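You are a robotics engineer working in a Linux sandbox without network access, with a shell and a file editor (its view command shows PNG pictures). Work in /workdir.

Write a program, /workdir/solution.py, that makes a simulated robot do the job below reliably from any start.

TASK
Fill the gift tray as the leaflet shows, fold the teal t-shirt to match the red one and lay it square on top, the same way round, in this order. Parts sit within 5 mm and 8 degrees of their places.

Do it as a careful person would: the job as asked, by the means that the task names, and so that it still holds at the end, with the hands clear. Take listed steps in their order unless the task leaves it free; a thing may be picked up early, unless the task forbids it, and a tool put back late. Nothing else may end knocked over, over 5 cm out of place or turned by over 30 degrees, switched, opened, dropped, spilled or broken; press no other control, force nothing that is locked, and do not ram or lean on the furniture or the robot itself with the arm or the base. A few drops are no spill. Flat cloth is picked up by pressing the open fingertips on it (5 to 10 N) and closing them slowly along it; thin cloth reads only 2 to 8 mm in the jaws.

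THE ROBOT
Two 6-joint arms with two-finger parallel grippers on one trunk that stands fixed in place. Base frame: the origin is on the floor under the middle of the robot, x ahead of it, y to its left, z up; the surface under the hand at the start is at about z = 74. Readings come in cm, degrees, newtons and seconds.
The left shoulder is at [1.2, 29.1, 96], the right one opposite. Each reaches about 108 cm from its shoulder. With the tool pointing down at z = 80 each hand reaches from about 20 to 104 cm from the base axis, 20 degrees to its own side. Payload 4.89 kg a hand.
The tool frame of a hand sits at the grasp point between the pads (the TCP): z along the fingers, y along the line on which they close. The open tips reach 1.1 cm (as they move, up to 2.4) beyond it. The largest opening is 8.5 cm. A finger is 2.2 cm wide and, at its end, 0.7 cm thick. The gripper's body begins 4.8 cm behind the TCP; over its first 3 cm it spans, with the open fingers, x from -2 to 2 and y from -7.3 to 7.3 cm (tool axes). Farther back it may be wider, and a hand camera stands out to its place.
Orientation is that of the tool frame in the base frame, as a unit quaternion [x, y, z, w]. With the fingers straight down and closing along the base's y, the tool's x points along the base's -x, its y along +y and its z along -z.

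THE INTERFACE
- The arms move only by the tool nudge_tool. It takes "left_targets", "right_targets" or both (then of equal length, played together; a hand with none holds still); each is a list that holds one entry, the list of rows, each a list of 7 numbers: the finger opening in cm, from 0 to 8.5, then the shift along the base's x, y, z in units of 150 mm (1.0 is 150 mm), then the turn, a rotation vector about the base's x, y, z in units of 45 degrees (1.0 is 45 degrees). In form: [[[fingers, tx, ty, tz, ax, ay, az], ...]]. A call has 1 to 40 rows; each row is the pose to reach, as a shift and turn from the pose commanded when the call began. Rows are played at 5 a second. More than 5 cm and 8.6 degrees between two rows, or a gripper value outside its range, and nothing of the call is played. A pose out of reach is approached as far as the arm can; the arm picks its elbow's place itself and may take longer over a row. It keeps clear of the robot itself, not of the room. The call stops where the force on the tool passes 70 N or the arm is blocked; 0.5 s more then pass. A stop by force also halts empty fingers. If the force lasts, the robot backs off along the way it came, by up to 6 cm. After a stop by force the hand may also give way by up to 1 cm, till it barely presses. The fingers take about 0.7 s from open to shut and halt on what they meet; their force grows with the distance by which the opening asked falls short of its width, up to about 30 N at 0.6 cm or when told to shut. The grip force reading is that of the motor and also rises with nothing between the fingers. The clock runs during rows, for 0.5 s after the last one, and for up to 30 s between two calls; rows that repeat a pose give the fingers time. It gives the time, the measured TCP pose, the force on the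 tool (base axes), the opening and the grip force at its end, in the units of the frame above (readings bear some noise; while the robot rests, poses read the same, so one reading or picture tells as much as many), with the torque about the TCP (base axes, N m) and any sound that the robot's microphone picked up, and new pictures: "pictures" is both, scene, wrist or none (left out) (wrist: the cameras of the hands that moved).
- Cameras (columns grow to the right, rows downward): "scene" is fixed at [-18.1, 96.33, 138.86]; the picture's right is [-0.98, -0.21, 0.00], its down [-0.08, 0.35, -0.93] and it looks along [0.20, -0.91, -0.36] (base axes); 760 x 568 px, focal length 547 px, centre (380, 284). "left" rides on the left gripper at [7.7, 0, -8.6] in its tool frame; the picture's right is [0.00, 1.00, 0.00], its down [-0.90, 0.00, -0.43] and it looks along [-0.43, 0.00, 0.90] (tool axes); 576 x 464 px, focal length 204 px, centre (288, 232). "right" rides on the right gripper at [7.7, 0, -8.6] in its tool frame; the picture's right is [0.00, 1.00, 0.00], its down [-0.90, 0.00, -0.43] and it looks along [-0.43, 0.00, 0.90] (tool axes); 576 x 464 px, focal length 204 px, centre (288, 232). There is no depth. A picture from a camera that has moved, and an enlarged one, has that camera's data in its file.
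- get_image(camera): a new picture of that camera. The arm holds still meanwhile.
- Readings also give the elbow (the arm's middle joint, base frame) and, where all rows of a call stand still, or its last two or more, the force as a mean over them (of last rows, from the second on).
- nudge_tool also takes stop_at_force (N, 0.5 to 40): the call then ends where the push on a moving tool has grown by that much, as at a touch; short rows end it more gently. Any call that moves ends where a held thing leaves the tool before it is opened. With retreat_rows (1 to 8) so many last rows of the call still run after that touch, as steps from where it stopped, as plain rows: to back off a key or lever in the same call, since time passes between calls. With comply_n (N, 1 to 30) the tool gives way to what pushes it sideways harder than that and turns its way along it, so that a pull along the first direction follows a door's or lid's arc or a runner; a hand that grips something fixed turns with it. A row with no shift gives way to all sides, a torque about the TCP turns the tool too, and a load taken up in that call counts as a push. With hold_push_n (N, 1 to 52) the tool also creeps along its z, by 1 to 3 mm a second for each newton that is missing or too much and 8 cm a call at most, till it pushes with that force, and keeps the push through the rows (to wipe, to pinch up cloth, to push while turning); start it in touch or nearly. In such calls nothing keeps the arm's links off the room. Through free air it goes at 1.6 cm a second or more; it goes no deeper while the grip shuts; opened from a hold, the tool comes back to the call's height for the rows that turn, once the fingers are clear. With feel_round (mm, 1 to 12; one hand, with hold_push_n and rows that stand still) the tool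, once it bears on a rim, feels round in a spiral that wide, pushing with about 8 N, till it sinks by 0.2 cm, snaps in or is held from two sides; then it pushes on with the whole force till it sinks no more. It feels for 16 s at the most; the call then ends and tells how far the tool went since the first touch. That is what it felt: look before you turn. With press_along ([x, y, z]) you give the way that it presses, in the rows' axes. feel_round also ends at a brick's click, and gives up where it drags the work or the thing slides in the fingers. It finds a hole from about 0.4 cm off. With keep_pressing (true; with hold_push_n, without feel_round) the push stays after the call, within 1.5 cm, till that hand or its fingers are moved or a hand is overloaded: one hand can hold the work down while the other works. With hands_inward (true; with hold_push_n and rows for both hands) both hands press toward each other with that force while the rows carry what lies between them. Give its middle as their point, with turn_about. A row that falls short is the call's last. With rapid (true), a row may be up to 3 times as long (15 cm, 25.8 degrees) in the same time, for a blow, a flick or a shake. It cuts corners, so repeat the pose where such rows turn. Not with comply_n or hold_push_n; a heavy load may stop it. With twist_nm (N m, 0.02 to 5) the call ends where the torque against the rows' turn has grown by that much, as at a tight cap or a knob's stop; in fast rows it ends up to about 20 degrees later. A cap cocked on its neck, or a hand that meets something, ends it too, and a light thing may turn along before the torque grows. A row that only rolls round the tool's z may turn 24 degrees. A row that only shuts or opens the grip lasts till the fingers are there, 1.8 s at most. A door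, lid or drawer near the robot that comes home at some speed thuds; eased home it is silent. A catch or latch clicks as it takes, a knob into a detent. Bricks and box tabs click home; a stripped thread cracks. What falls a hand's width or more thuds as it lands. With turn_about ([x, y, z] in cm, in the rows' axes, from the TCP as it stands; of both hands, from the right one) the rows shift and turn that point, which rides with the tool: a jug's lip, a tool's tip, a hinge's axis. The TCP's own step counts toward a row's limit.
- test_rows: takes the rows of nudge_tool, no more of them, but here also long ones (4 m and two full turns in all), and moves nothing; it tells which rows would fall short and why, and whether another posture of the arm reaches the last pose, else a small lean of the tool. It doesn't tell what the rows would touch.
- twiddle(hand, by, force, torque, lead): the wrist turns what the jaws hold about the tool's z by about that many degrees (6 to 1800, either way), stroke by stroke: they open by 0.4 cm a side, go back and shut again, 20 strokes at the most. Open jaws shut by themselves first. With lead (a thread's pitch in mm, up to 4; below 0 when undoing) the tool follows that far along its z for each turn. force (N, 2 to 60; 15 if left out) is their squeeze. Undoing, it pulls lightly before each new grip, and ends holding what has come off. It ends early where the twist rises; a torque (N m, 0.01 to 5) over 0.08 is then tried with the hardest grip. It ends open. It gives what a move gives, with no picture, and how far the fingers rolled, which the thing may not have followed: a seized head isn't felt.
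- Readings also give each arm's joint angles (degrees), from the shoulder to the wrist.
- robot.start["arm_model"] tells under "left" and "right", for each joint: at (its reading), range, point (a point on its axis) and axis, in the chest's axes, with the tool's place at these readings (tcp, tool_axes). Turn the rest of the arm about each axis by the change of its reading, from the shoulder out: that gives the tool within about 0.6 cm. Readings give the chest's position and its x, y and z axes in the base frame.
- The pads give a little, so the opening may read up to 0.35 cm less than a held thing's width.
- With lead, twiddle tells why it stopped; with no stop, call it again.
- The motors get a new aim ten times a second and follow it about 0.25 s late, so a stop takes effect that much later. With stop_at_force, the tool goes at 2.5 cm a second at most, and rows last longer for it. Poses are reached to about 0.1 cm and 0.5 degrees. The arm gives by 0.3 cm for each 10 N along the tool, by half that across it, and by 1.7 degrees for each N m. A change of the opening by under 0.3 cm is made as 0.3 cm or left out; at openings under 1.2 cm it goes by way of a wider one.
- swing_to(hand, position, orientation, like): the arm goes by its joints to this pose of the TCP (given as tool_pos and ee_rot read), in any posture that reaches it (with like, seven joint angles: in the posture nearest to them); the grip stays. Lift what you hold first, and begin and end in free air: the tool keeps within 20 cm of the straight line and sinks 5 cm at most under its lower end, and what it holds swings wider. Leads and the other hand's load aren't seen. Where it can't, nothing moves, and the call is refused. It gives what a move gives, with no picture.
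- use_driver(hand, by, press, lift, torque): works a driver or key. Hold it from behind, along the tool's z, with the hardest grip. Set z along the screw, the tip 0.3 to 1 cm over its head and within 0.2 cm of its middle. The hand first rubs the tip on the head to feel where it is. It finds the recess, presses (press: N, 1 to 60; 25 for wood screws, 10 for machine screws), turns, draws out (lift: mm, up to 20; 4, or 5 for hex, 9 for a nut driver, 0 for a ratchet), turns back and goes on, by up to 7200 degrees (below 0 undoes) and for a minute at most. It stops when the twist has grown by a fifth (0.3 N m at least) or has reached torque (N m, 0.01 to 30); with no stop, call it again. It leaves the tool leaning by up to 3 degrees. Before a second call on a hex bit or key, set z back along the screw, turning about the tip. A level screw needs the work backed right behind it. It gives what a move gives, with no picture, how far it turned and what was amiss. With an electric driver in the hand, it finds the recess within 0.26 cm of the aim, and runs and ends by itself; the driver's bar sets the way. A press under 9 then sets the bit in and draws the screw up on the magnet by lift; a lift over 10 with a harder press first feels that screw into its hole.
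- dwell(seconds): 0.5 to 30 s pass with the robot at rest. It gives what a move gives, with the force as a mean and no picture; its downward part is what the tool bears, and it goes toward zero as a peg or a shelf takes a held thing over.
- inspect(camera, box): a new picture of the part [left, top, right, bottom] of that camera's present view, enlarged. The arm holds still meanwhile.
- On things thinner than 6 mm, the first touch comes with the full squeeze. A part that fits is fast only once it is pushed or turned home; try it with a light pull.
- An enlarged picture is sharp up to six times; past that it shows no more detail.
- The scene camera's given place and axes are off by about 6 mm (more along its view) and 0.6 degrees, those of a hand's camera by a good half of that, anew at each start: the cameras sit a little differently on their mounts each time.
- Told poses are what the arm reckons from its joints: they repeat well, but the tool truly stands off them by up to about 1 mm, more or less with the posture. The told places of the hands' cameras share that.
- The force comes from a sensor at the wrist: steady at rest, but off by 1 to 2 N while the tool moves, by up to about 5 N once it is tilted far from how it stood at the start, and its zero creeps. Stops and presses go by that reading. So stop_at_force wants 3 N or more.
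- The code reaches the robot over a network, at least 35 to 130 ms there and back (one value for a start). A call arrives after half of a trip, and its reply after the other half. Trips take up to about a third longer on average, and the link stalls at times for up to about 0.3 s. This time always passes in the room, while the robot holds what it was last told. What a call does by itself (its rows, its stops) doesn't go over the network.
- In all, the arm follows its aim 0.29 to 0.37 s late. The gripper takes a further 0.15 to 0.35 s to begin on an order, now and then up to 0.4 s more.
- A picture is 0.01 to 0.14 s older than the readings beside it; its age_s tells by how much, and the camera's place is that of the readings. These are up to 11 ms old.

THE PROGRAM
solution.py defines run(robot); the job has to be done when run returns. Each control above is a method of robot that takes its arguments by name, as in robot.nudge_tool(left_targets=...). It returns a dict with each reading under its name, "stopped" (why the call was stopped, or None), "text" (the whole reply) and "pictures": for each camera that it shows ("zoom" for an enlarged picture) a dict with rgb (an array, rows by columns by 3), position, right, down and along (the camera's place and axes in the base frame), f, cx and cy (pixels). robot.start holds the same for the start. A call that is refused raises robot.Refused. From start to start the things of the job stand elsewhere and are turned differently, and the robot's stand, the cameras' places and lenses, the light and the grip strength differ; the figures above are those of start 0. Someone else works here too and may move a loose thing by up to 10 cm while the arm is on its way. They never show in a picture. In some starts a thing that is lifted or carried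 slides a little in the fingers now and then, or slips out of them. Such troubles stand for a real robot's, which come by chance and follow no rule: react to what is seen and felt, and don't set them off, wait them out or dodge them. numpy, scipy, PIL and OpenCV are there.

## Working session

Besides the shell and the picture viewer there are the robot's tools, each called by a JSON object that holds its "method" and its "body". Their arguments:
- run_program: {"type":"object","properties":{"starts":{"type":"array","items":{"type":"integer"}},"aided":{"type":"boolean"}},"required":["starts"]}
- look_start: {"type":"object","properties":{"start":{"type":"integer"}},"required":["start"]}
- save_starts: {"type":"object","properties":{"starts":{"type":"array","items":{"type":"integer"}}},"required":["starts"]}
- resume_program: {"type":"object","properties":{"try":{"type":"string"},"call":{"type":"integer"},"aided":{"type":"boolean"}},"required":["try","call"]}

Start 0 reads:
t: 0.0
left_tool_pos: [64.39, 5.91, 101.23]
left_ee_rot: [0.0, 1.0, 0.0, -0.001]
left_ft_force: [0.0, 0.0, 0.0]
left_ft_torque: [0.0, 0.0, 0.0]
left_opening: 8.5
left_grip_force: 0.1
left_joint angles: [20.4, 26.7, 0.0, 75.9, 102.5, 90.0, 20.5]
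left_elbow: [23.59, 34.71, 133.99]
right_tool_pos: [58.89, -42.44, 106.61]
right_ee_rot: [0.0, 1.0, 0.0, 0.001]
right_ft_force: [0.0, 0.0, 0.0]
right_ft_torque: [0.0, 0.0, 0.0]
right_opening: 8.5
right_grip_force: 0.0
right_joint angles: [-15.1, 3.6, 0.0, 97.5, 101.2, 90.0, -15.1]
right_elbow: [8.79, -41.99, 138.4]
chest position: [0.0, 0.02, 96.0]
chest axes: [[1.0, 0.0, 0.0], [0.0, 1.0, 0.0], [0.0, 0.0, 1.0]]
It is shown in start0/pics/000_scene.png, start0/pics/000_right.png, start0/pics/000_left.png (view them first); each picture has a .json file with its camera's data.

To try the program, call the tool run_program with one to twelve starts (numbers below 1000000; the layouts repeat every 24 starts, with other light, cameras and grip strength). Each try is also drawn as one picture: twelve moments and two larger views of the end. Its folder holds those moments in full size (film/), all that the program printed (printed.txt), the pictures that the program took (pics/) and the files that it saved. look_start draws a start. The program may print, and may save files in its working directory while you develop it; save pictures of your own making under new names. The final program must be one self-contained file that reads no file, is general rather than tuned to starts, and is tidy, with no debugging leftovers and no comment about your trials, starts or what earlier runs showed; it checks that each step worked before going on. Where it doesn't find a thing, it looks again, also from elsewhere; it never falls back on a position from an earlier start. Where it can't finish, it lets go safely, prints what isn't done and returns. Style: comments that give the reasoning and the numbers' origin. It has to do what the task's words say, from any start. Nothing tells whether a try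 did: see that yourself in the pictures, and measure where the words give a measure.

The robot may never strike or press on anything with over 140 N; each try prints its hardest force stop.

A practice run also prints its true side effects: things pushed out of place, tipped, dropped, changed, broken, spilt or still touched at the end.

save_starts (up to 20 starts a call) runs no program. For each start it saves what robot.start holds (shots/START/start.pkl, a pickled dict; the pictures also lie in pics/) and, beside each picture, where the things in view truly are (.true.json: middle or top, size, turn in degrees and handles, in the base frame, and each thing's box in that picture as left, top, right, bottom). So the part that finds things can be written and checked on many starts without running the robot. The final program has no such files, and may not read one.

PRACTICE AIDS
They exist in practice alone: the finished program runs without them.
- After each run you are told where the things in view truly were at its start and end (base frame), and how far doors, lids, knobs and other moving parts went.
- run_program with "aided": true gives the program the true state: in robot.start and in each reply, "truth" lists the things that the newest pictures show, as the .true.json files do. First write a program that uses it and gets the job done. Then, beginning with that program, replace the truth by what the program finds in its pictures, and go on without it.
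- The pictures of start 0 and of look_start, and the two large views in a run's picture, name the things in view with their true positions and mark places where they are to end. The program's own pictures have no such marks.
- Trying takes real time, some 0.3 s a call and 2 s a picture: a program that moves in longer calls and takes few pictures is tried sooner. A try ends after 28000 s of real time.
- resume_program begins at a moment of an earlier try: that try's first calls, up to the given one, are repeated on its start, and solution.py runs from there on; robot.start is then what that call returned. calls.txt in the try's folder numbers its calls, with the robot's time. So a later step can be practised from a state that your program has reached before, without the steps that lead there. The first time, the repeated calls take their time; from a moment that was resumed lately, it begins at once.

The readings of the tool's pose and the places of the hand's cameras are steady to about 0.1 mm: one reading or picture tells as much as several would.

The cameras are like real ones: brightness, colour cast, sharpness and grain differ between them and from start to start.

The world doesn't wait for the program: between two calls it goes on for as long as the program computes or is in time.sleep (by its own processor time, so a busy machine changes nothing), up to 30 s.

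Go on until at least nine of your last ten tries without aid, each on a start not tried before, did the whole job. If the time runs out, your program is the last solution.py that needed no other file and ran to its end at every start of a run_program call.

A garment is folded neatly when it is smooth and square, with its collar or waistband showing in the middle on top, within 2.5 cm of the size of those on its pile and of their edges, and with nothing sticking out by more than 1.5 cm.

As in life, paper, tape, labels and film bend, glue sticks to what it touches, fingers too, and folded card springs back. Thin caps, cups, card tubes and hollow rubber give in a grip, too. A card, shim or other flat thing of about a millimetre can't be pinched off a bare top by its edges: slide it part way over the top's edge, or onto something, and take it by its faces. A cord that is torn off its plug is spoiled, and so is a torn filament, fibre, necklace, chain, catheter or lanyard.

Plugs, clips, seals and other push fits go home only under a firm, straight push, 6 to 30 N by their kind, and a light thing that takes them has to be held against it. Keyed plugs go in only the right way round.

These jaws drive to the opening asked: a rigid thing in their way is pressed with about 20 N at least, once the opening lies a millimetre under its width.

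```bash
cd /workdir; ls -laR . | head -50; cat start0/pics/*.json; nproc; free -g; python3 -V; pip list 2>/dev/null
```

```text
.:
total 16
drwxr-xr-x  4 agent agent 4096 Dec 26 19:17 .
drwxr-xr-x 22 root  root  4096 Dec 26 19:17 ..
drwxr-xr-x  2 agent agent 4096 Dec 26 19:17 pics
drwxr-xr-x  3 agent agent 4096 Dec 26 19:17 start0

./pics:
total 8
drwxr-xr-x 2 agent agent 4096 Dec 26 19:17 .
drwxr-xr-x 4 agent agent 4096 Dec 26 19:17 ..

./start0:
total 12
drwxr-xr-x 3 agent agent 4096 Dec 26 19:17 .
drwxr-xr-x 4 agent agent 4096 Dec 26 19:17 ..
drwxr-xr-x 2 agent agent 4096 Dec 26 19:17 pics

./start0/pics:
total 1236
drwxr-xr-x 2 agent agent   4096 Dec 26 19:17 .
drwxr-xr-x 3 agent agent   4096 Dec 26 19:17 ..
-rw-r--r-- 1 agent agent    192 Jan  1  1970 000_left.json
-rw-r--r-- 1 agent agent 299693 Jan  1  1970 000_left.png
-rw-r--r-- 1 agent agent    192 Jan  1  1970 000_right.json
-rw-r--r-- 1 agent agent 287262 Jan  1  1970 000_right.png
-rw-r--r-- 1 agent agent    195 Jan  1  1970 000_scene.json
-rw-r--r-- 1 agent agent 650553 Jan  1  1970 000_scene.png
{"position": [56.76, 5.98, 109.86], "right": [-0.0005, 1.0, 0.0001], "down": [0.9032, 0.0004, 0.4292], "along": [0.4292, 0.0004, -0.9032], "f": 204.2, "cx": 288.0, "cy": 232.0, "age_s": 0.074}{"position": [51.23, -42.46, 115.25], "right": [-0.0004, 1.0, -0.0001], "down": [0.9022, 0.0004, 0.4313], "along": [0.4313, 0.0, -0.9022], "f": 204.2, "cx": 288.0, "cy": 232.0, "age_s": 0.075}{"position": [-18.1, 96.33, 138.86], "right": [-0.9768, -0.214, 0.0], "down": [-0.077, 0.3514, -0.9331], "along": [0.1997, -0.9114, -0.3597], "f": 546.9, "cx": 380.0, "cy": 284.0, "age_s": 0.072}2
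               total        used        free      shared  buff/cache   available
Mem:               3           0           3           0           0           3
Swap:              0           0           0
Python 3.13.15
```

View /workdir/start0/pics/000_scene.png

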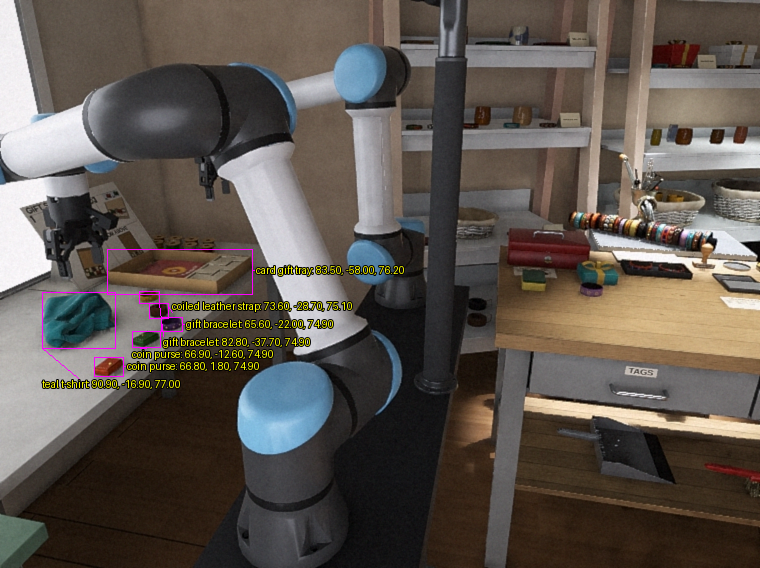

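View /workdir/start0/pics/000_left.png

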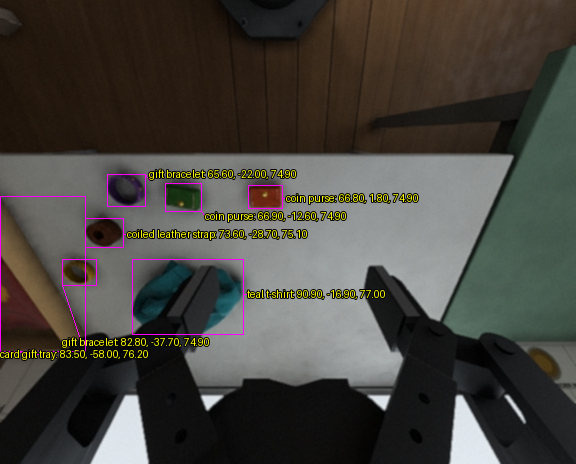

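View /workdir/start0/pics/000_right.png

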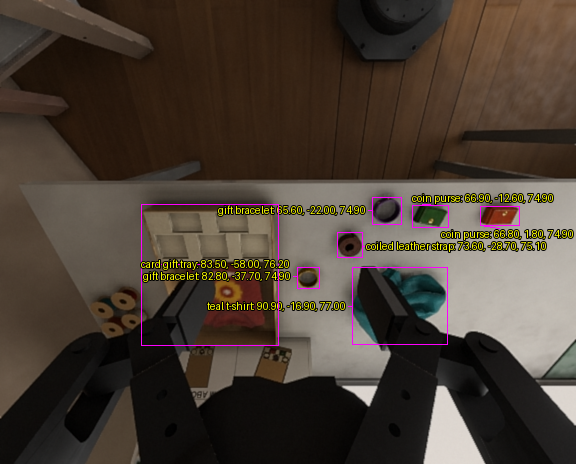

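{"method": "save_starts", "body": {"starts": [0,1,2,3,4,5,6,7,8,9,10,11]}}

```text
shots/0: start.pkl, pics/000_scene.true.json, pics/000_right.true.json, pics/000_left.true.json
shots/1: start.pkl, pics/000_scene.true.json, pics/000_right.true.json, pics/000_left.true.json
shots/2: start.pkl, pics/000_scene.true.json, pics/000_right.true.json, pics/000_left.true.json
shots/3: start.pkl, pics/000_scene.true.json, pics/000_right.true.json, pics/000_left.true.json
shots/4: start.pkl, pics/000_scene.true.json, pics/000_right.true.json, pics/000_left.true.json
shots/5: start.pkl, pics/000_scene.true.json, pics/000_right.true.json, pics/000_left.true.json
shots/6: start.pkl, pics/000_scene.true.json, pics/000_right.true.json, pics/000_left.true.json
shots/7: start.pkl, pics/000_scene.true.json, pics/000_right.true.json, pics/000_left.true.json
shots/8: start.pkl, pics/000_scene.true.json, pics/000_right.true.json, pics/000_left.true.json
shots/9: start.pkl, pics/000_scene.true.json, pics/000_right.true.json, pics/000_left.true.json
shots/10: start.pkl, pics/000_scene.true.json, pics/000_right.true.json, pics/000_left.true.json
shots/11: start.pkl, pics/000_scene.true.json, pics/000_right.true.json, pics/000_left.true.json
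```

```bash
cd /workdir; ls -R shots | head -40; python3 -c "
import numpy, scipy, cv2, PIL; print(numpy.__version__, scipy.__version__, cv2.__version__, PIL.__version__)"; python3 -c "import matplotlib" ; python3 -c "import numba"; which gcc g++ cc
```

```text
shots:
0
1
10
11
2
3
4
5
6
7
8
9

shots/0:
pics
start.pkl

shots/0/pics:
000_left.json
000_left.png
000_left.true.json
000_right.json
000_right.png
000_right.true.json
000_scene.json
000_scene.png
000_scene.true.json

shots/1:
pics
start.pkl

shots/1/pics:
000_left.json
000_left.png
000_left.true.json
000_right.json
000_right.png
000_right.true.json
2.3.5 1.16.1 4.12.0 12.3.0Traceback (most recent call last):
  File "<string>", line 1, in <module>
    import matplotlib
ModuleNotFoundError: No module named 'matplotlib'
Traceback (most recent call last):
  File "<string>", line 1, in <module>
    import numba
ModuleNotFoundError: No module named 'numba'
which: no gcc in (/usr/local/sbin:/usr/local/bin:/usr/sbin:/usr/bin:/sbin:/bin)
which: no g++ in (/usr/local/sbin:/usr/local/bin:/usr/sbin:/usr/bin:/sbin:/bin)
which: no cc in (/usr/local/sbin:/usr/local/bin:/usr/sbin:/usr/bin:/sbin:/bin)
```

```bash
cd /workdir; cat shots/0/pics/000_right.true.json; echo; python3 -c "
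import pickle
s=pickle.load(open('shots/0/start.pkl','rb'))
for k,v in s.items():
    if k=='pictures':
        for c,p in v.items(): print(c,{a:(b if a!='rgb' else b.shape) for a,b in p.items()})
    else: print(k,':',v)
"
```

```text
{"time_s": 0.0, "things": [{"name": "gift bracelet", "centre": [82.8, -37.7, 74.9], "size": [5.3, 5.3, 1.8], "yaw": 4.0, "tilt": 0, "foot_top_z": [74.0, 75.8], "box": [297, 267, 319, 288]}, {"name": "coiled leather strap", "centre": [73.6, -28.7, 75.1], "size": [5.2, 4.9, 2.2], "yaw": -12.0, "tilt": 0, "foot_top_z": [74.0, 76.2], "box": [337, 232, 362, 257]}, {"name": "gift bracelet", "centre": [65.6, -22.0, 74.9], "size": [5.3, 5.3, 1.8], "yaw": 4.0, "tilt": 0, "foot_top_z": [74.0, 75.8], "box": [372, 197, 401, 224]}, {"name": "coin purse", "centre": [66.9, -12.6, 74.9], "size": [5.6, 3.8, 1.9], "yaw": 79.0, "tilt": 0, "foot_top_z": [74.0, 75.9], "box": [412, 205, 448, 227]}, {"name": "coin purse", "centre": [66.8, 1.8, 74.9], "size": [5.6, 3.8, 1.9], "yaw": -89.0, "tilt": 0, "foot_top_z": [74.0, 75.9], "box": [480, 206, 519, 225]}, {"name": "teal t-shirt", "centre": [90.9, -16.9, 77.0], "corners": [[88.6, -26.5, 77.5], [100.7, -18.9, 78.9], [88.5, -4.2, 75.8], [80.1, -18.4, 74.2]], "top_z": 81.8, "own_corners": [[87.3, -17.2, 74.1], [85.7, -11.6, 74.2], [85.6, -15.7, 76.3], [94.0, -15.4, 74.1]], "lies_open": 0.21, "neck": [91.3, -9.7, 74.3], "box": [352, 267, 447, 344]}, {"name": "card gift tray", "centre": [83.5, -58.0, 76.2], "size": [25.0, 38.5, 4.5], "yaw": -90.0, "tilt": 0, "foot_top_z": [74.0, 78.5], "box": [141, 204, 278, 345]}]}
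stopped : None
text : t: 0.0
left_tool_pos: [64.39, 5.91, 101.23]
left_ee_rot: [0.0, 1.0, 0.0, -0.001]
left_ft_force: [0.0, 0.0, 0.0]
left_ft_torque: [0.0, 0.0, 0.0]
left_opening: 8.5
left_grip_force: 0.1
left_joint angles: [20.4, 26.7, 0.0, 75.9, 102.5, 90.0, 20.5]
left_elbow: [23.59, 34.71, 133.99]
right_tool_pos: [58.89, -42.44, 106.61]
right_ee_rot: [0.0, 1.0, 0.0, 0.001]
right_ft_force: [0.0, 0.0, 0.0]
right_ft_torque: [0.0, 0.0, 0.0]
right_opening: 8.5
right_grip_force: 0.0
right_joint angles: [-15.1, 3.6, 0.0, 97.5, 101.2, 90.0, -15.1]
right_elbow: [8.79, -41.99, 138.4]
chest position: [0.0, 0.02, 96.0]
chest axes: [[1.0, 0.0, 0.0], [0.0, 1.0, 0.0], [0.0, 0.0, 1.0]]
t : 0.0
left_tool_pos : [64.39, 5.91, 101.23]
left_ee_rot : [0.0, 1.0, 0.0, -0.001]
left_ft_force : [0.0, 0.0, 0.0]
left_ft_torque : [0.0, 0.0, 0.0]
left_opening : 8.5
left_grip_force : 0.1
left_joint angles : [20.4, 26.7, 0.0, 75.9, 102.5, 90.0, 20.5]
left_elbow : [23.59, 34.71, 133.99]
right_tool_pos : [58.89, -42.44, 106.61]
right_ee_rot : [0.0, 1.0, 0.0, 0.001]
right_ft_force : [0.0, 0.0, 0.0]
right_ft_torque : [0.0, 0.0, 0.0]
right_opening : 8.5
right_grip_force : 0.0
right_joint angles : [-15.1, 3.6, 0.0, 97.5, 101.2, 90.0, -15.1]
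right_elbow : [8.79, -41.99, 138.4]
chest position : [0.0, 0.02, 96.0]
chest axes : [[1.0, 0.0, 0.0], [0.0, 1.0, 0.0], [0.0, 0.0, 1.0]]
scene {'position': array([-18.1 ,  96.33, 138.86]), 'right': array([-0.9768, -0.214 ,  0.    ]), 'down': array([-0.077 ,  0.3514, -0.9331]), 'along': array([ 0.1997, -0.9114, -0.3597]), 'f': 546.9, 'cx': 380.0, 'cy': 284.0, 'age_s': 0.072, 'rgb': (568, 760, 3)}
right {'position': array([ 51.23, -42.46, 115.25]), 'right': array([-4.e-04,  1.e+00, -1.e-04]), 'down': array([9.022e-01, 4.000e-04, 4.313e-01]), 'along': array([ 0.4313,  0.    , -0.9022]), 'f': 204.2, 'cx': 288.0, 'cy': 232.0, 'age_s': 0.075, 'rgb': (464, 576, 3)}
left {'position': array([ 56.76,   5.98, 109.86]), 'right': array([-5.e-04,  1.e+00,  1.e-04]), 'down': array([9.032e-01, 4.000e-04, 4.292e-01]), 'along': array([ 4.292e-01,  4.000e-04, -9.032e-01]), 'f': 204.2, 'cx': 288.0, 'cy': 232.0, 'age_s': 0.074, 'rgb': (464, 576, 3)}
arm_model : {'left': {'at': [20.43, 26.67, 0.0, 75.89, 102.48, 89.97, 20.46], 'range': [[-170.0, 170.0], [-95.0, 112.0], [0.0, 0.0], [2.0, 164.0], [-66.0, 273.0], [-170.0, 170.0], [-175.0, 175.0]], 'point': [[6.0, 42.0, 0.0], [1.18, 29.07, 0.0], [1.18, 29.07, 0.0], [23.63, 34.68, 37.98], [59.49, 21.33, 29.45], [55.05, 9.43, 29.45], [64.41, 5.94, 19.44]], 'axis': [[0.0, 0.0, -1.0], [0.3491, 0.9371, 0.0], [0.0, 0.0, 0.0], [0.3491, 0.9371, 0.0], [-0.3491, -0.9371, 0.0], [0.9371, -0.3491, -0.0014], [0.0015, 0.0001, 1.0]], 'slides': [False, False, False, False, False, False, False], 'tcp': [64.39, 5.93, 5.23], 'tool_axes': [[-1.0, -0.0005, 0.0015], [-0.0005, 1.0, -0.0001], [-0.0015, -0.0001, -1.0]]}, 'right': {'at': [-15.14, 3.63, 0.0, 97.54, 101.24, 90.02, -15.15], 'range': [[-170.0, 170.0], [-95.0, 112.0], [0.0, 0.0], [2.0, 164.0], [-66.0, 273.0], [-170.0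, 170.0], [-175.0, 175.0]], 'point': [[6.0, -42.0, 0.0], [9.6, -28.68, 0.0], [9.6, -28.68, 0.0], [8.78, -42.03, 42.41], [45.91, -52.07, 34.82], [49.22, -39.81, 34.82], [58.88, -42.43, 24.83]], 'axis': [[0.0, 0.0, 1.0], [0.2611, 0.9653, 0.0], [0.0, 0.0, 0.0], [0.2611, 0.9653, 0.0], [-0.2611, -0.9653, 0.0], [-0.9653, 0.2611, -0.001], [0.0009, -0.0006, -1.0]], 'slides': [False, False, False, False, False, False, False], 'tcp': [58.9, -42.44, 10.62], 'tool_axes': [[-1.0, -0.0002, -0.0009], [-0.0002, 1.0, -0.0006], [0.0009, -0.0006, -1.0]]}}
```

{"method": "save_starts", "body": {"starts": [12,13,14,15,16,17,18,19,20,21,22,23]}}

```text
shots/12: start.pkl, pics/000_scene.true.json, pics/000_right.true.json, pics/000_left.true.json
shots/13: start.pkl, pics/000_scene.true.json, pics/000_right.true.json, pics/000_left.true.json
shots/14: start.pkl, pics/000_scene.true.json, pics/000_right.true.json, pics/000_left.true.json
shots/15: start.pkl, pics/000_scene.true.json, pics/000_right.true.json, pics/000_left.true.json
shots/16: start.pkl, pics/000_scene.true.json, pics/000_right.true.json, pics/000_left.true.json
shots/17: start.pkl, pics/000_scene.true.json, pics/000_right.true.json, pics/000_left.true.json
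shots/18: start.pkl, pics/000_scene.true.json, pics/000_right.true.json, pics/000_left.true.json
shots/19: start.pkl, pics/000_scene.true.json, pics/000_right.true.json, pics/000_left.true.json
shots/20: start.pkl, pics/000_scene.true.json, pics/000_right.true.json, pics/000_left.true.json
shots/21: start.pkl, pics/000_scene.true.json, pics/000_right.true.json, pics/000_left.true.json
shots/22: start.pkl, pics/000_scene.true.json, pics/000_right.true.json, pics/000_left.true.json
shots/23: start.pkl, pics/000_scene.true.json, pics/000_right.true.json, pics/000_left.true.json
```

```bash
cd /workdir; mkdir -p tmp; cat > tmp/sheet.py <<'E'
import pickle, numpy as np, cv2, json
for cam in ['right','left','scene']:
  for k in range(2):
    ims=[]
    for s in range(12*k,12*k+12):
        st=pickle.load(open(f'shots/{s}/start.pkl','rb'))
        im=st['pictures'][cam]['rgb'][:,:,::-1].copy()
        im=cv2.resize(im,(576,464))
        cv2.putText(im,str(s),(10,30),0,1,(0,255,255),2)
        ims.append(im)
    cv2.imwrite(f'tmp/sheet_{cam}{k}.png',np.vstack([np.hstack(ims[i*3:i*3+3]) for i in range(4)]))
for s in range(24):
    st=pickle.load(open(f'shots/{s}/start.pkl','rb'))
    th={}
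    for c in ['scene','left','right']:
        for t in json.load(open(f'shots/{s}/pics/000_{c}.true.json'))['things']:
            th[(t['name'],tuple(t['centre']))]=t
    print(s,st['left_tool_pos'],st['right_tool_pos'],st['pictures']['scene']['position'],st['pictures']['right']['f'],st['chest position'])
    for k in sorted(th):
        t=th[k]; print('    ',t['name'],t['centre'],t.get('size'),t.get('yaw'),t.get('foot_top_z'),t.get('lies_open'),t.get('top_z'))
E
python3 tmp/sheet.py
```

```text
0 [64.39, 5.91, 101.23] [58.89, -42.44, 106.61] [-18.1   96.33 138.86] 204.2 [0.0, 0.02, 96.0]
     card gift tray [83.5, -58.0, 76.2] [25.0, 38.5, 4.5] -90.0 [74.0, 78.5] None None
     coiled leather strap [73.6, -28.7, 75.1] [5.2, 4.9, 2.2] -12.0 [74.0, 76.2] None None
     coin purse [66.8, 1.8, 74.9] [5.6, 3.8, 1.9] -89.0 [74.0, 75.9] None None
     coin purse [66.9, -12.6, 74.9] [5.6, 3.8, 1.9] 79.0 [74.0, 75.9] None None
     gift bracelet [65.6, -22.0, 74.9] [5.3, 5.3, 1.8] 4.0 [74.0, 75.8] None None
     gift bracelet [82.8, -37.7, 74.9] [5.3, 5.3, 1.8] 4.0 [74.0, 75.8] None None
     teal t-shirt [90.9, -16.9, 77.0] None None None 0.21 81.8
1 [56.05, 0.21, 104.52] [47.15, -37.26, 105.83] [ -1.76  97.75 132.06] 204.2 [0.01, 0.01, 96.0]
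     coiled leather strap [81.7, -31.5, 75.1] [5.2, 4.9, 2.2] 172.0 [74.0, 76.2] None None
     coin purse [73.2, -34.5, 74.9] [5.6, 3.8, 1.9] -83.0 [74.0, 75.9] None None
     coin purse [78.4, -7.9, 74.9] [5.6, 3.8, 1.9] 19.0 [74.0, 75.9] None None
     gift bracelet [72.8, -23.9, 74.9] [5.3, 5.3, 1.8] -114.0 [74.0, 75.8] None None
     gift bracelet [90.6, -32.5, 74.9] [5.3, 5.3, 1.8] 25.0 [74.0, 75.8] None None
     teal t-shirt [99.2, -12.5, 77.0] None None None 0.21 81.8
2 [55.38, 8.7, 109.26] [59.66, -52.15, 100.47] [ 27.32 103.32 133.6 ] 204.2 [0.01, -0.01, 96.01]
     card gift tray [88.5, -58.0, 76.2] [25.0, 38.5, 4.5] -90.0 [74.0, 78.5] None None
     coiled leather strap [83.9, -35.2, 75.1] [5.2, 4.9, 2.2] -152.0 [74.0, 76.2] None None
     coin purse [69.1, -9.2, 74.9] [5.6, 3.8, 1.9] 160.0 [74.0, 75.9] None None
     coin purse [78.3, -10.3, 74.9] [5.6, 3.8, 1.9] 98.0 [74.0, 75.9] None None
     folded red t-shirt [94.0, -57.9, 75.4] [18.9, 22.9, 2.1] -90.0 [74.4, 76.5] None None
     gift bracelet [74.1, -38.7, 74.9] [5.3, 5.3, 1.8] -117.0 [74.0, 75.8] None None
     gift bracelet [75.9, -18.5, 74.9] [5.3, 5.3, 1.8] -95.0 [74.0, 75.8] None None
     teal t-shirt [96.0, -22.2, 77.0] None None None 0.21 81.8
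3 [59.24, 5.7, 104.8] [57.5, -47.24, 109.82] [-1.1000e-01  1.3841e+02  1.3125e+02] 204.2 [0.02, -0.01, 96.0]
     card gift tray [88.5, -53.0, 76.2] [25.0, 38.5, 4.5] -90.0 [74.0, 78.5] None None
     coiled leather strap [78.3, -33.8, 75.1] [5.2, 4.9, 2.2] -122.0 [74.0, 76.2] None None
     coin purse [68.2, -20.7, 74.9] [5.6, 3.8, 1.9] 111.0 [74.0, 75.9] None None
     coin purse [83.7, -7.5, 74.9] [5.6, 3.8, 1.9] 80.0 [74.0, 75.9] None None
     gift bracelet [79.1, -20.8, 74.9] [5.3, 5.3, 1.8] -15.0 [74.0, 75.8] None None
     gift bracelet [94.2, -33.2, 74.9] [5.3, 5.3, 1.8] 57.0 [74.0, 75.8] None None
     teal t-shirt [97.4, -18.6, 77.0] None None None 0.21 81.8
4 [55.76, 5.53, 105.07] [56.22, -50.03, 107.75] [  8.49 105.02 114.64] 204.2 [0.01, 0.0, 96.01]
     card gift tray [83.5, -58.0, 76.2] [25.0, 38.5, 4.5] -90.0 [74.0, 78.5] None None
     coiled leather strap [85.2, -37.1, 75.1] [5.2, 4.9, 2.2] 3.0 [74.0, 76.2] None None
     coin purse [72.8, -28.2, 74.9] [5.6, 3.8, 1.9] -158.0 [74.0, 75.9] None None
     coin purse [73.7, -2.8, 74.9] [5.6, 3.8, 1.9] -17.0 [74.0, 75.9] None None
     gift bracelet [68.5, -37.9, 74.9] [5.3, 5.3, 1.8] -41.0 [74.0, 75.8] None None
     gift bracelet [70.7, -18.3, 74.9] [5.3, 5.3, 1.8] 51.0 [74.0, 75.8] None None
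     teal t-shirt [92.9, -22.1, 77.0] None None None 0.21 81.8
5 [54.72, 12.03, 108.87] [54.47, -46.23, 104.55] [ 28.21 103.2  145.13] 204.2 [-0.01, -0.02, 95.99]
     card gift tray [88.5, -53.0, 76.2] [25.0, 38.5, 4.5] -90.0 [74.0, 78.5] None None
     coiled leather strap [74.3, -30.7, 75.1] [5.2, 4.9, 2.2] -94.0 [74.0, 76.2] None None
     coin purse [82.0, -8.3, 74.9] [5.6, 3.8, 1.9] 85.0 [74.0, 75.9] None None
     coin purse [83.7, 6.0, 74.9] [5.6, 3.8, 1.9] -141.0 [74.0, 75.9] None None
     gift bracelet [69.3, -11.1, 74.9] [5.3, 5.3, 1.8] -177.0 [74.0, 75.8] None None
     gift bracelet [77.7, -19.6, 74.9] [5.3, 5.3, 1.8] -133.0 [74.0, 75.8] None None
     teal t-shirt [100.8, -17.3, 77.0] None None None 0.21 81.8
6 [54.89, 11.32, 103.53] [49.38, -43.93, 103.04] [ 27.58 106.07 135.35] 204.2 [-0.01, 0.0, 95.99]
     card gift tray [88.5, -53.0, 76.2] [25.0, 38.5, 4.5] -90.0 [74.0, 78.5] None None
     coiled leather strap [83.8, -32.7, 75.1] [5.2, 4.9, 2.2] 80.0 [74.0, 76.2] None None
     coin purse [71.2, -21.3, 74.9] [5.6, 3.8, 1.9] 78.0 [74.0, 75.9] None None
     coin purse [78.9, 6.4, 74.9] [5.6, 3.8, 1.9] 154.0 [74.0, 75.9] None None
     gift bracelet [72.8, -30.0, 74.9] [5.3, 5.3, 1.8] -19.0 [74.0, 75.8] None None
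     gift bracelet [76.8, -8.3, 74.9] [5.3, 5.3, 1.8] 91.0 [74.0, 75.8] None None
     teal t-shirt [94.6, -11.1, 77.0] None None None 0.21 81.8
7 [56.07, -1.24, 109.4] [59.26, -45.65, 103.06] [ 29.36  97.71 135.51] 204.2 [-0.01, 0.0, 96.01]
     card gift tray [88.5, -58.0, 76.2] [25.0, 38.5, 4.5] -90.0 [74.0, 78.5] None None
     coiled leather strap [80.5, -38.9, 75.1] [5.2, 4.9, 2.2] -102.0 [74.0, 76.2] None None
     coin purse [69.5, -20.4, 74.9] [5.6, 3.8, 1.9] -95.0 [74.0, 75.9] None None
     coin purse [78.0, -28.0, 74.9] [5.6, 3.8, 1.9] -67.0 [74.0, 75.9] None None
     gift bracelet [77.7, -1.4, 74.9] [5.3, 5.3, 1.8] 54.0 [74.0, 75.8] None None
     gift bracelet [92.1, -37.5, 74.9] [5.3, 5.3, 1.8] 128.0 [74.0, 75.8] None None
     teal t-shirt [97.8, -23.4, 77.0] None None None 0.21 81.8
8 [56.02, 1.53, 107.25] [58.7, -42.62, 108.52] [-35.95 124.62 143.29] 204.2 [0.01, -0.01, 96.0]
     card gift tray [88.5, -53.0, 76.2] [25.0, 38.5, 4.5] -90.0 [74.0, 78.5] None None
     coiled leather strap [85.0, -30.1, 75.1] [5.2, 4.9, 2.2] 106.0 [74.0, 76.2] None None
     coin purse [75.8, -6.6, 74.9] [5.6, 3.8, 1.9] 45.0 [74.0, 75.9] None None
     coin purse [81.2, -21.4, 74.9] [5.6, 3.8, 1.9] -76.0 [74.0, 75.9] None None
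     gift bracelet [71.4, -22.3, 74.9] [5.3, 5.3, 1.8] -95.0 [74.0, 75.8] None None
     gift bracelet [73.6, -34.6, 74.9] [5.3, 5.3, 1.8] -70.0 [74.0, 75.8] None None
     teal t-shirt [97.8, -14.4, 77.0] None None None 0.21 81.8
9 [56.03, 0.41, 106.57] [53.63, -57.1, 100.76] [1.1000e-01 1.0038e+02 1.1878e+02] 204.2 [0.0, 0.01, 96.0]
     card gift tray [83.5, -58.0, 76.2] [25.0, 38.5, 4.5] -90.0 [74.0, 78.5] None None
     coiled leather strap [65.7, -33.0, 75.1] [5.2, 4.9, 2.2] -120.0 [74.0, 76.2] None None
     coin purse [74.2, -38.8, 74.9] [5.6, 3.8, 1.9] -38.0 [74.0, 75.9] None None
     coin purse [90.3, -38.9, 74.9] [5.6, 3.8, 1.9] -128.0 [74.0, 75.9] None None
     folded red t-shirt [89.0, -57.9, 75.4] [18.9, 22.9, 2.1] -90.0 [74.4, 76.5] None None
     gift bracelet [70.7, -19.4, 74.9] [5.3, 5.3, 1.8] -133.0 [74.0, 75.8] None None
     gift bracelet [75.2, -3.7, 74.9] [5.3, 5.3, 1.8] -166.0 [74.0, 75.8] None None
     teal t-shirt [90.4, -22.4, 77.0] None None None 0.21 81.8
10 [64.46, 5.0, 101.37] [58.68, -48.72, 100.66] [ -54.75 -150.22  149.  ] 204.2 [-0.0, 0.02, 95.99]
     card gift tray [88.5, -53.0, 76.2] [25.0, 38.5, 4.5] -90.0 [74.0, 78.5] None None
     coiled leather strap [90.3, -33.1, 75.1] [5.2, 4.9, 2.2] 169.0 [74.0, 76.2] None None
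     coin purse [71.0, -9.1, 74.9] [5.6, 3.8, 1.9] 24.0 [74.0, 75.9] None None
     coin purse [71.9, -17.1, 74.9] [5.6, 3.8, 1.9] 114.0 [74.0, 75.9] None None
     folded red t-shirt [93.9, -52.9, 75.4] [18.9, 22.9, 2.1] -90.0 [74.4, 76.5] None None
     gift bracelet [80.0, -28.3, 74.9] [5.3, 5.3, 1.8] 35.0 [74.0, 75.8] None None
     gift bracelet [82.0, -0.7, 74.9] [5.3, 5.3, 1.8] -106.0 [74.0, 75.8] None None
     teal t-shirt [96.0, -15.6, 77.0] None None None 0.21 81.8
11 [55.96, -3.13, 104.47] [45.23, -46.13, 109.24] [ -82.41 -139.94  144.1 ] 204.2 [-0.01, -0.01, 95.99]
     coiled leather strap [84.1, -38.3, 75.1] [5.2, 4.9, 2.2] 81.0 [74.0, 76.2] None None
     coin purse [72.2, -30.8, 74.9] [5.6, 3.8, 1.9] -33.0 [74.0, 75.9] None None
     coin purse [72.4, -12.5, 74.9] [5.6, 3.8, 1.9] -104.0 [74.0, 75.9] None None
     gift bracelet [69.6, -39.3, 74.9] [5.3, 5.3, 1.8] -120.0 [74.0, 75.8] None None
     gift bracelet [69.7, -21.1, 74.9] [5.3, 5.3, 1.8] 31.0 [74.0, 75.8] None None
     teal t-shirt [93.8, -19.5, 77.0] None None None 0.21 81.8
12 [47.51, 1.38, 111.04] [50.08, -44.01, 109.22] [-72.46  61.   148.92] 204.2 [0.0, 0.01, 96.0]
     coiled leather strap [81.7, -42.2, 75.1] [5.2, 4.9, 2.2] -167.0 [74.0, 76.2] None None
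     coin purse [73.2, -14.1, 74.9] [5.6, 3.8, 1.9] 152.0 [74.0, 75.9] None None
     coin purse [74.3, -28.8, 74.9] [5.6, 3.8, 1.9] -99.0 [74.0, 75.9] None None
     gift bracelet [66.1, -25.2, 74.9] [5.3, 5.3, 1.8] -131.0 [74.0, 75.8] None None
     gift bracelet [68.3, -41.3, 74.9] [5.3, 5.3, 1.8] -66.0 [74.0, 75.8] None None
     teal t-shirt [95.1, -25.4, 77.0] None None None 0.21 81.8
13 [55.99, 2.81, 104.14] [59.8, -54.22, 103.63] [-28.42  93.81 129.74] 204.2 [0.02, 0.01, 95.98]
     card gift tray [83.5, -58.0, 76.2] [25.0, 38.5, 4.5] -90.0 [74.0, 78.5] None None
     coiled leather strap [81.8, -40.4, 75.1] [5.2, 4.9, 2.2] 147.0 [74.0, 76.2] None None
     coin purse [66.3, -15.4, 74.9] [5.6, 3.8, 1.9] -39.0 [74.0, 75.9] None None
     coin purse [74.5, -30.0, 74.9] [5.6, 3.8, 1.9] 97.0 [74.0, 75.9] None None
     folded red t-shirt [88.9, -57.9, 75.4] [18.9, 22.9, 2.1] -90.0 [74.4, 76.5] None None
     gift bracelet [66.6, -29.4, 74.9] [5.3, 5.3, 1.8] -6.0 [74.0, 75.8] None None
     gift bracelet [68.4, -38.4, 74.9] [5.3, 5.3, 1.8] -146.0 [74.0, 75.8] None None
     teal t-shirt [93.2, -23.6, 77.0] None None None 0.21 81.8
14 [56.05, -0.21, 103.13] [47.73, -42.14, 101.52] [ -70.36 -150.53  142.9 ] 204.2 [0.01, 0.0, 96.0]
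     card gift tray [83.5, -58.0, 76.2] [25.0, 38.5, 4.5] -90.0 [74.0, 78.5] None None
     coiled leather strap [74.7, -35.3, 75.1] [5.2, 4.9, 2.2] 145.0 [74.0, 76.2] None None
     coin purse [69.1, -3.1, 74.9] [5.6, 3.8, 1.9] 138.0 [74.0, 75.9] None None
     coin purse [76.8, -11.8, 74.9] [5.6, 3.8, 1.9] 107.0 [74.0, 75.9] None None
     gift bracelet [69.1, -20.0, 74.9] [5.3, 5.3, 1.8] 168.0 [74.0, 75.8] None None
     gift bracelet [83.0, -35.9, 74.9] [5.3, 5.3, 1.8] 5.0 [74.0, 75.8] None None
     teal t-shirt [91.6, -22.4, 77.0] None None None 0.21 81.8
15 [64.58, 3.87, 100.12] [58.96, -51.78, 104.72] [ -68.78 -149.84  143.33] 204.2 [-0.0, -0.0, 95.98]
     card gift tray [83.5, -58.0, 76.2] [25.0, 38.5, 4.5] -90.0 [74.0, 78.5] None None
     coiled leather strap [82.2, -36.6, 75.1] [5.2, 4.9, 2.2] -61.0 [74.0, 76.2] None None
     coin purse [67.6, -29.5, 74.9] [5.6, 3.8, 1.9] -100.0 [74.0, 75.9] None None
     coin purse [72.3, -13.2, 74.9] [5.6, 3.8, 1.9] -11.0 [74.0, 75.9] None None
     folded red t-shirt [88.9, -57.9, 75.4] [18.9, 22.9, 2.1] -90.0 [74.4, 76.5] None None
     gift bracelet [74.0, -37.7, 74.9] [5.3, 5.3, 1.8] 4.0 [74.0, 75.8] None None
     gift bracelet [76.9, -28.6, 74.9] [5.3, 5.3, 1.8] -179.0 [74.0, 75.8] None None
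     teal t-shirt [92.3, -21.9, 77.0] None None None 0.21 81.8
16 [56.07, 0.79, 109.28] [61.4, -50.77, 110.5] [-103.23 -168.38  148.35] 204.2 [-0.0, 0.0, 95.99]
     card gift tray [83.5, -58.0, 76.2] [25.0, 38.5, 4.5] -90.0 [74.0, 78.5] None None
     coiled leather strap [86.1, -38.3, 75.1] [5.2, 4.9, 2.2] -67.0 [74.0, 76.2] None None
     coin purse [72.2, -26.5, 74.9] [5.6, 3.8, 1.9] 29.0 [74.0, 75.9] None None
     coin purse [74.7, -39.7, 74.9] [5.6, 3.8, 1.9] 171.0 [74.0, 75.9] None None
     gift bracelet [65.6, -36.0, 74.9] [5.3, 5.3, 1.8] 95.0 [74.0, 75.8] None None
     gift bracelet [78.0, -1.5, 74.9] [5.3, 5.3, 1.8] -169.0 [74.0, 75.8] None None
     teal t-shirt [92.5, -19.9, 77.0] None None None 0.21 81.8
17 [55.87, 4.73, 107.5] [48.32, -49.14, 109.32] [-13.99 101.83 116.33] 204.2 [-0.0, 0.0, 96.01]
     card gift tray [83.5, -58.0, 76.2] [25.0, 38.5, 4.5] -90.0 [74.0, 78.5] None None
     coiled leather strap [65.7, -33.5, 75.1] [5.2, 4.9, 2.2] -176.0 [74.0, 76.2] None None
     coin purse [69.0, -6.2, 74.9] [5.6, 3.8, 1.9] -95.0 [74.0, 75.9] None None
     coin purse [75.0, -30.5, 74.9] [5.6, 3.8, 1.9] 27.0 [74.0, 75.9] None None
     gift bracelet [72.8, -18.0, 74.9] [5.3, 5.3, 1.8] -45.0 [74.0, 75.8] None None
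     gift bracelet [85.2, -37.2, 74.9] [5.3, 5.3, 1.8] -139.0 [74.0, 75.8] None None
     teal t-shirt [91.4, -22.8, 77.0] None None None 0.21 81.8
18 [55.98, 2.49, 107.0] [62.56, -41.0, 103.08] [ 28.9   99.94 144.77] 204.2 [0.0, -0.02, 95.99]
     card gift tray [88.5, -53.0, 76.2] [25.0, 38.5, 4.5] -90.0 [74.0, 78.5] None None
     coiled leather strap [83.0, -28.3, 75.1] [5.2, 4.9, 2.2] -163.0 [74.0, 76.2] None None
     coin purse [72.2, -24.6, 74.9] [5.6, 3.8, 1.9] -98.0 [74.0, 75.9] None None
     coin purse [80.5, 4.6, 74.9] [5.6, 3.8, 1.9] 156.0 [74.0, 75.9] None None
     folded red t-shirt [94.0, -52.9, 75.4] [18.9, 22.9, 2.1] -90.0 [74.4, 76.5] None None
     gift bracelet [72.8, -35.0, 74.9] [5.3, 5.3, 1.8] -65.0 [74.0, 75.8] None None
     gift bracelet [82.7, -5.3, 74.9] [5.3, 5.3, 1.8] -43.0 [74.0, 75.8] None None
     teal t-shirt [96.7, -14.7, 77.0] None None None 0.21 81.8
19 [55.24, 9.56, 106.86] [50.07, -36.24, 105.38] [-23.67 140.25 120.46] 204.2 [-0.0, -0.01, 95.99]
     card gift tray [83.5, -53.0, 76.2] [25.0, 38.5, 4.5] -90.0 [74.0, 78.5] None None
     coiled leather strap [82.5, -33.1, 75.1] [5.2, 4.9, 2.2] 115.0 [74.0, 76.2] None None
     coin purse [69.7, -6.0, 74.9] [5.6, 3.8, 1.9] 5.0 [74.0, 75.9] None None
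     coin purse [76.9, -25.5, 74.9] [5.6, 3.8, 1.9] -176.0 [74.0, 75.9] None None
     gift bracelet [68.1, -16.7, 74.9] [5.3, 5.3, 1.8] -108.0 [74.0, 75.8] None None
     gift bracelet [68.9, -31.8, 74.9] [5.3, 5.3, 1.8] -89.0 [74.0, 75.8] None None
     teal t-shirt [88.1, -18.3, 77.0] None None None 0.21 81.8
20 [55.91, 3.97, 106.95] [50.21, -49.66, 111.02] [-27.18 130.71 123.88] 204.2 [0.01, 0.01, 95.99]
     coiled leather strap [86.8, -41.5, 75.1] [5.2, 4.9, 2.2] 116.0 [74.0, 76.2] None None
     coin purse [75.0, -17.1, 74.9] [5.6, 3.8, 1.9] -71.0 [74.0, 75.9] None None
     coin purse [83.9, -2.4, 74.9] [5.6, 3.8, 1.9] 76.0 [74.0, 75.9] None None
     gift bracelet [73.3, -43.4, 74.9] [5.3, 5.3, 1.8] -70.0 [74.0, 75.8] None None
     gift bracelet [81.0, -32.6, 74.9] [5.3, 5.3, 1.8] -73.0 [74.0, 75.8] None None
     teal t-shirt [95.1, -27.9, 77.0] None None None 0.21 81.8
21 [56.01, 2.31, 106.98] [54.02, -42.47, 109.17] [ -79.87 -138.97  148.71] 204.2 [-0.01, 0.01, 96.02]
     card gift tray [83.5, -58.0, 76.2] [25.0, 38.5, 4.5] -90.0 [74.0, 78.5] None None
     coiled leather strap [85.6, -38.9, 75.1] [5.2, 4.9, 2.2] 151.0 [74.0, 76.2] None None
     coin purse [71.3, -29.7, 74.9] [5.6, 3.8, 1.9] 12.0 [74.0, 75.9] None None
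     coin purse [74.5, -5.6, 74.9] [5.6, 3.8, 1.9] 160.0 [74.0, 75.9] None None
     gift bracelet [64.7, -38.5, 74.9] [5.3, 5.3, 1.8] -90.0 [74.0, 75.8] None None
     gift bracelet [68.2, -15.6, 74.9] [5.3, 5.3, 1.8] 115.0 [74.0, 75.8] None None
     teal t-shirt [93.4, -18.5, 77.0] None None None 0.21 81.8
22 [56.06, -0.59, 108.03] [46.79, -41.72, 107.64] [ 18.17 100.36 126.9 ] 204.2 [-0.0, 0.01, 96.02]
     coiled leather strap [86.7, -36.8, 75.1] [5.2, 4.9, 2.2] 140.0 [74.0, 76.2] None None
     coin purse [68.1, -16.0, 74.9] [5.6, 3.8, 1.9] 0.0 [74.0, 75.9] None None
     coin purse [77.3, -39.2, 74.9] [5.6, 3.8, 1.9] -139.0 [74.0, 75.9] None None
     gift bracelet [72.8, -27.8, 74.9] [5.3, 5.3, 1.8] 69.0 [74.0, 75.8] None None
     gift bracelet [74.7, -1.5, 74.9] [5.3, 5.3, 1.8] -116.0 [74.0, 75.8] None None
     teal t-shirt [92.9, -25.6, 77.0] None None None 0.21 81.8
23 [56.0, 1.51, 106.64] [46.95, -50.3, 101.76] [-12.16 130.69 137.9 ] 204.2 [0.0, 0.01, 95.99]
     card gift tray [88.5, -58.0, 76.2] [25.0, 38.5, 4.5] -90.0 [74.0, 78.5] None None
     coiled leather strap [91.1, -38.1, 75.1] [5.2, 4.9, 2.2] 13.0 [74.0, 76.2] None None
     coin purse [72.6, -5.0, 74.9] [5.6, 3.8, 1.9] -77.0 [74.0, 75.9] None None
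     coin purse [76.7, -38.5, 74.9] [5.6, 3.8, 1.9] -102.0 [74.0, 75.9] None None
     gift bracelet [68.4, -29.9, 74.9] [5.3, 5.3, 1.8] 6.0 [74.0, 75.8] None None
     gift bracelet [82.6, -13.8, 74.9] [5.3, 5.3, 1.8] -44.0 [74.0, 75.8] None None
     teal t-shirt [99.2, -17.5, 77.0] None None None 0.21 81.8
```

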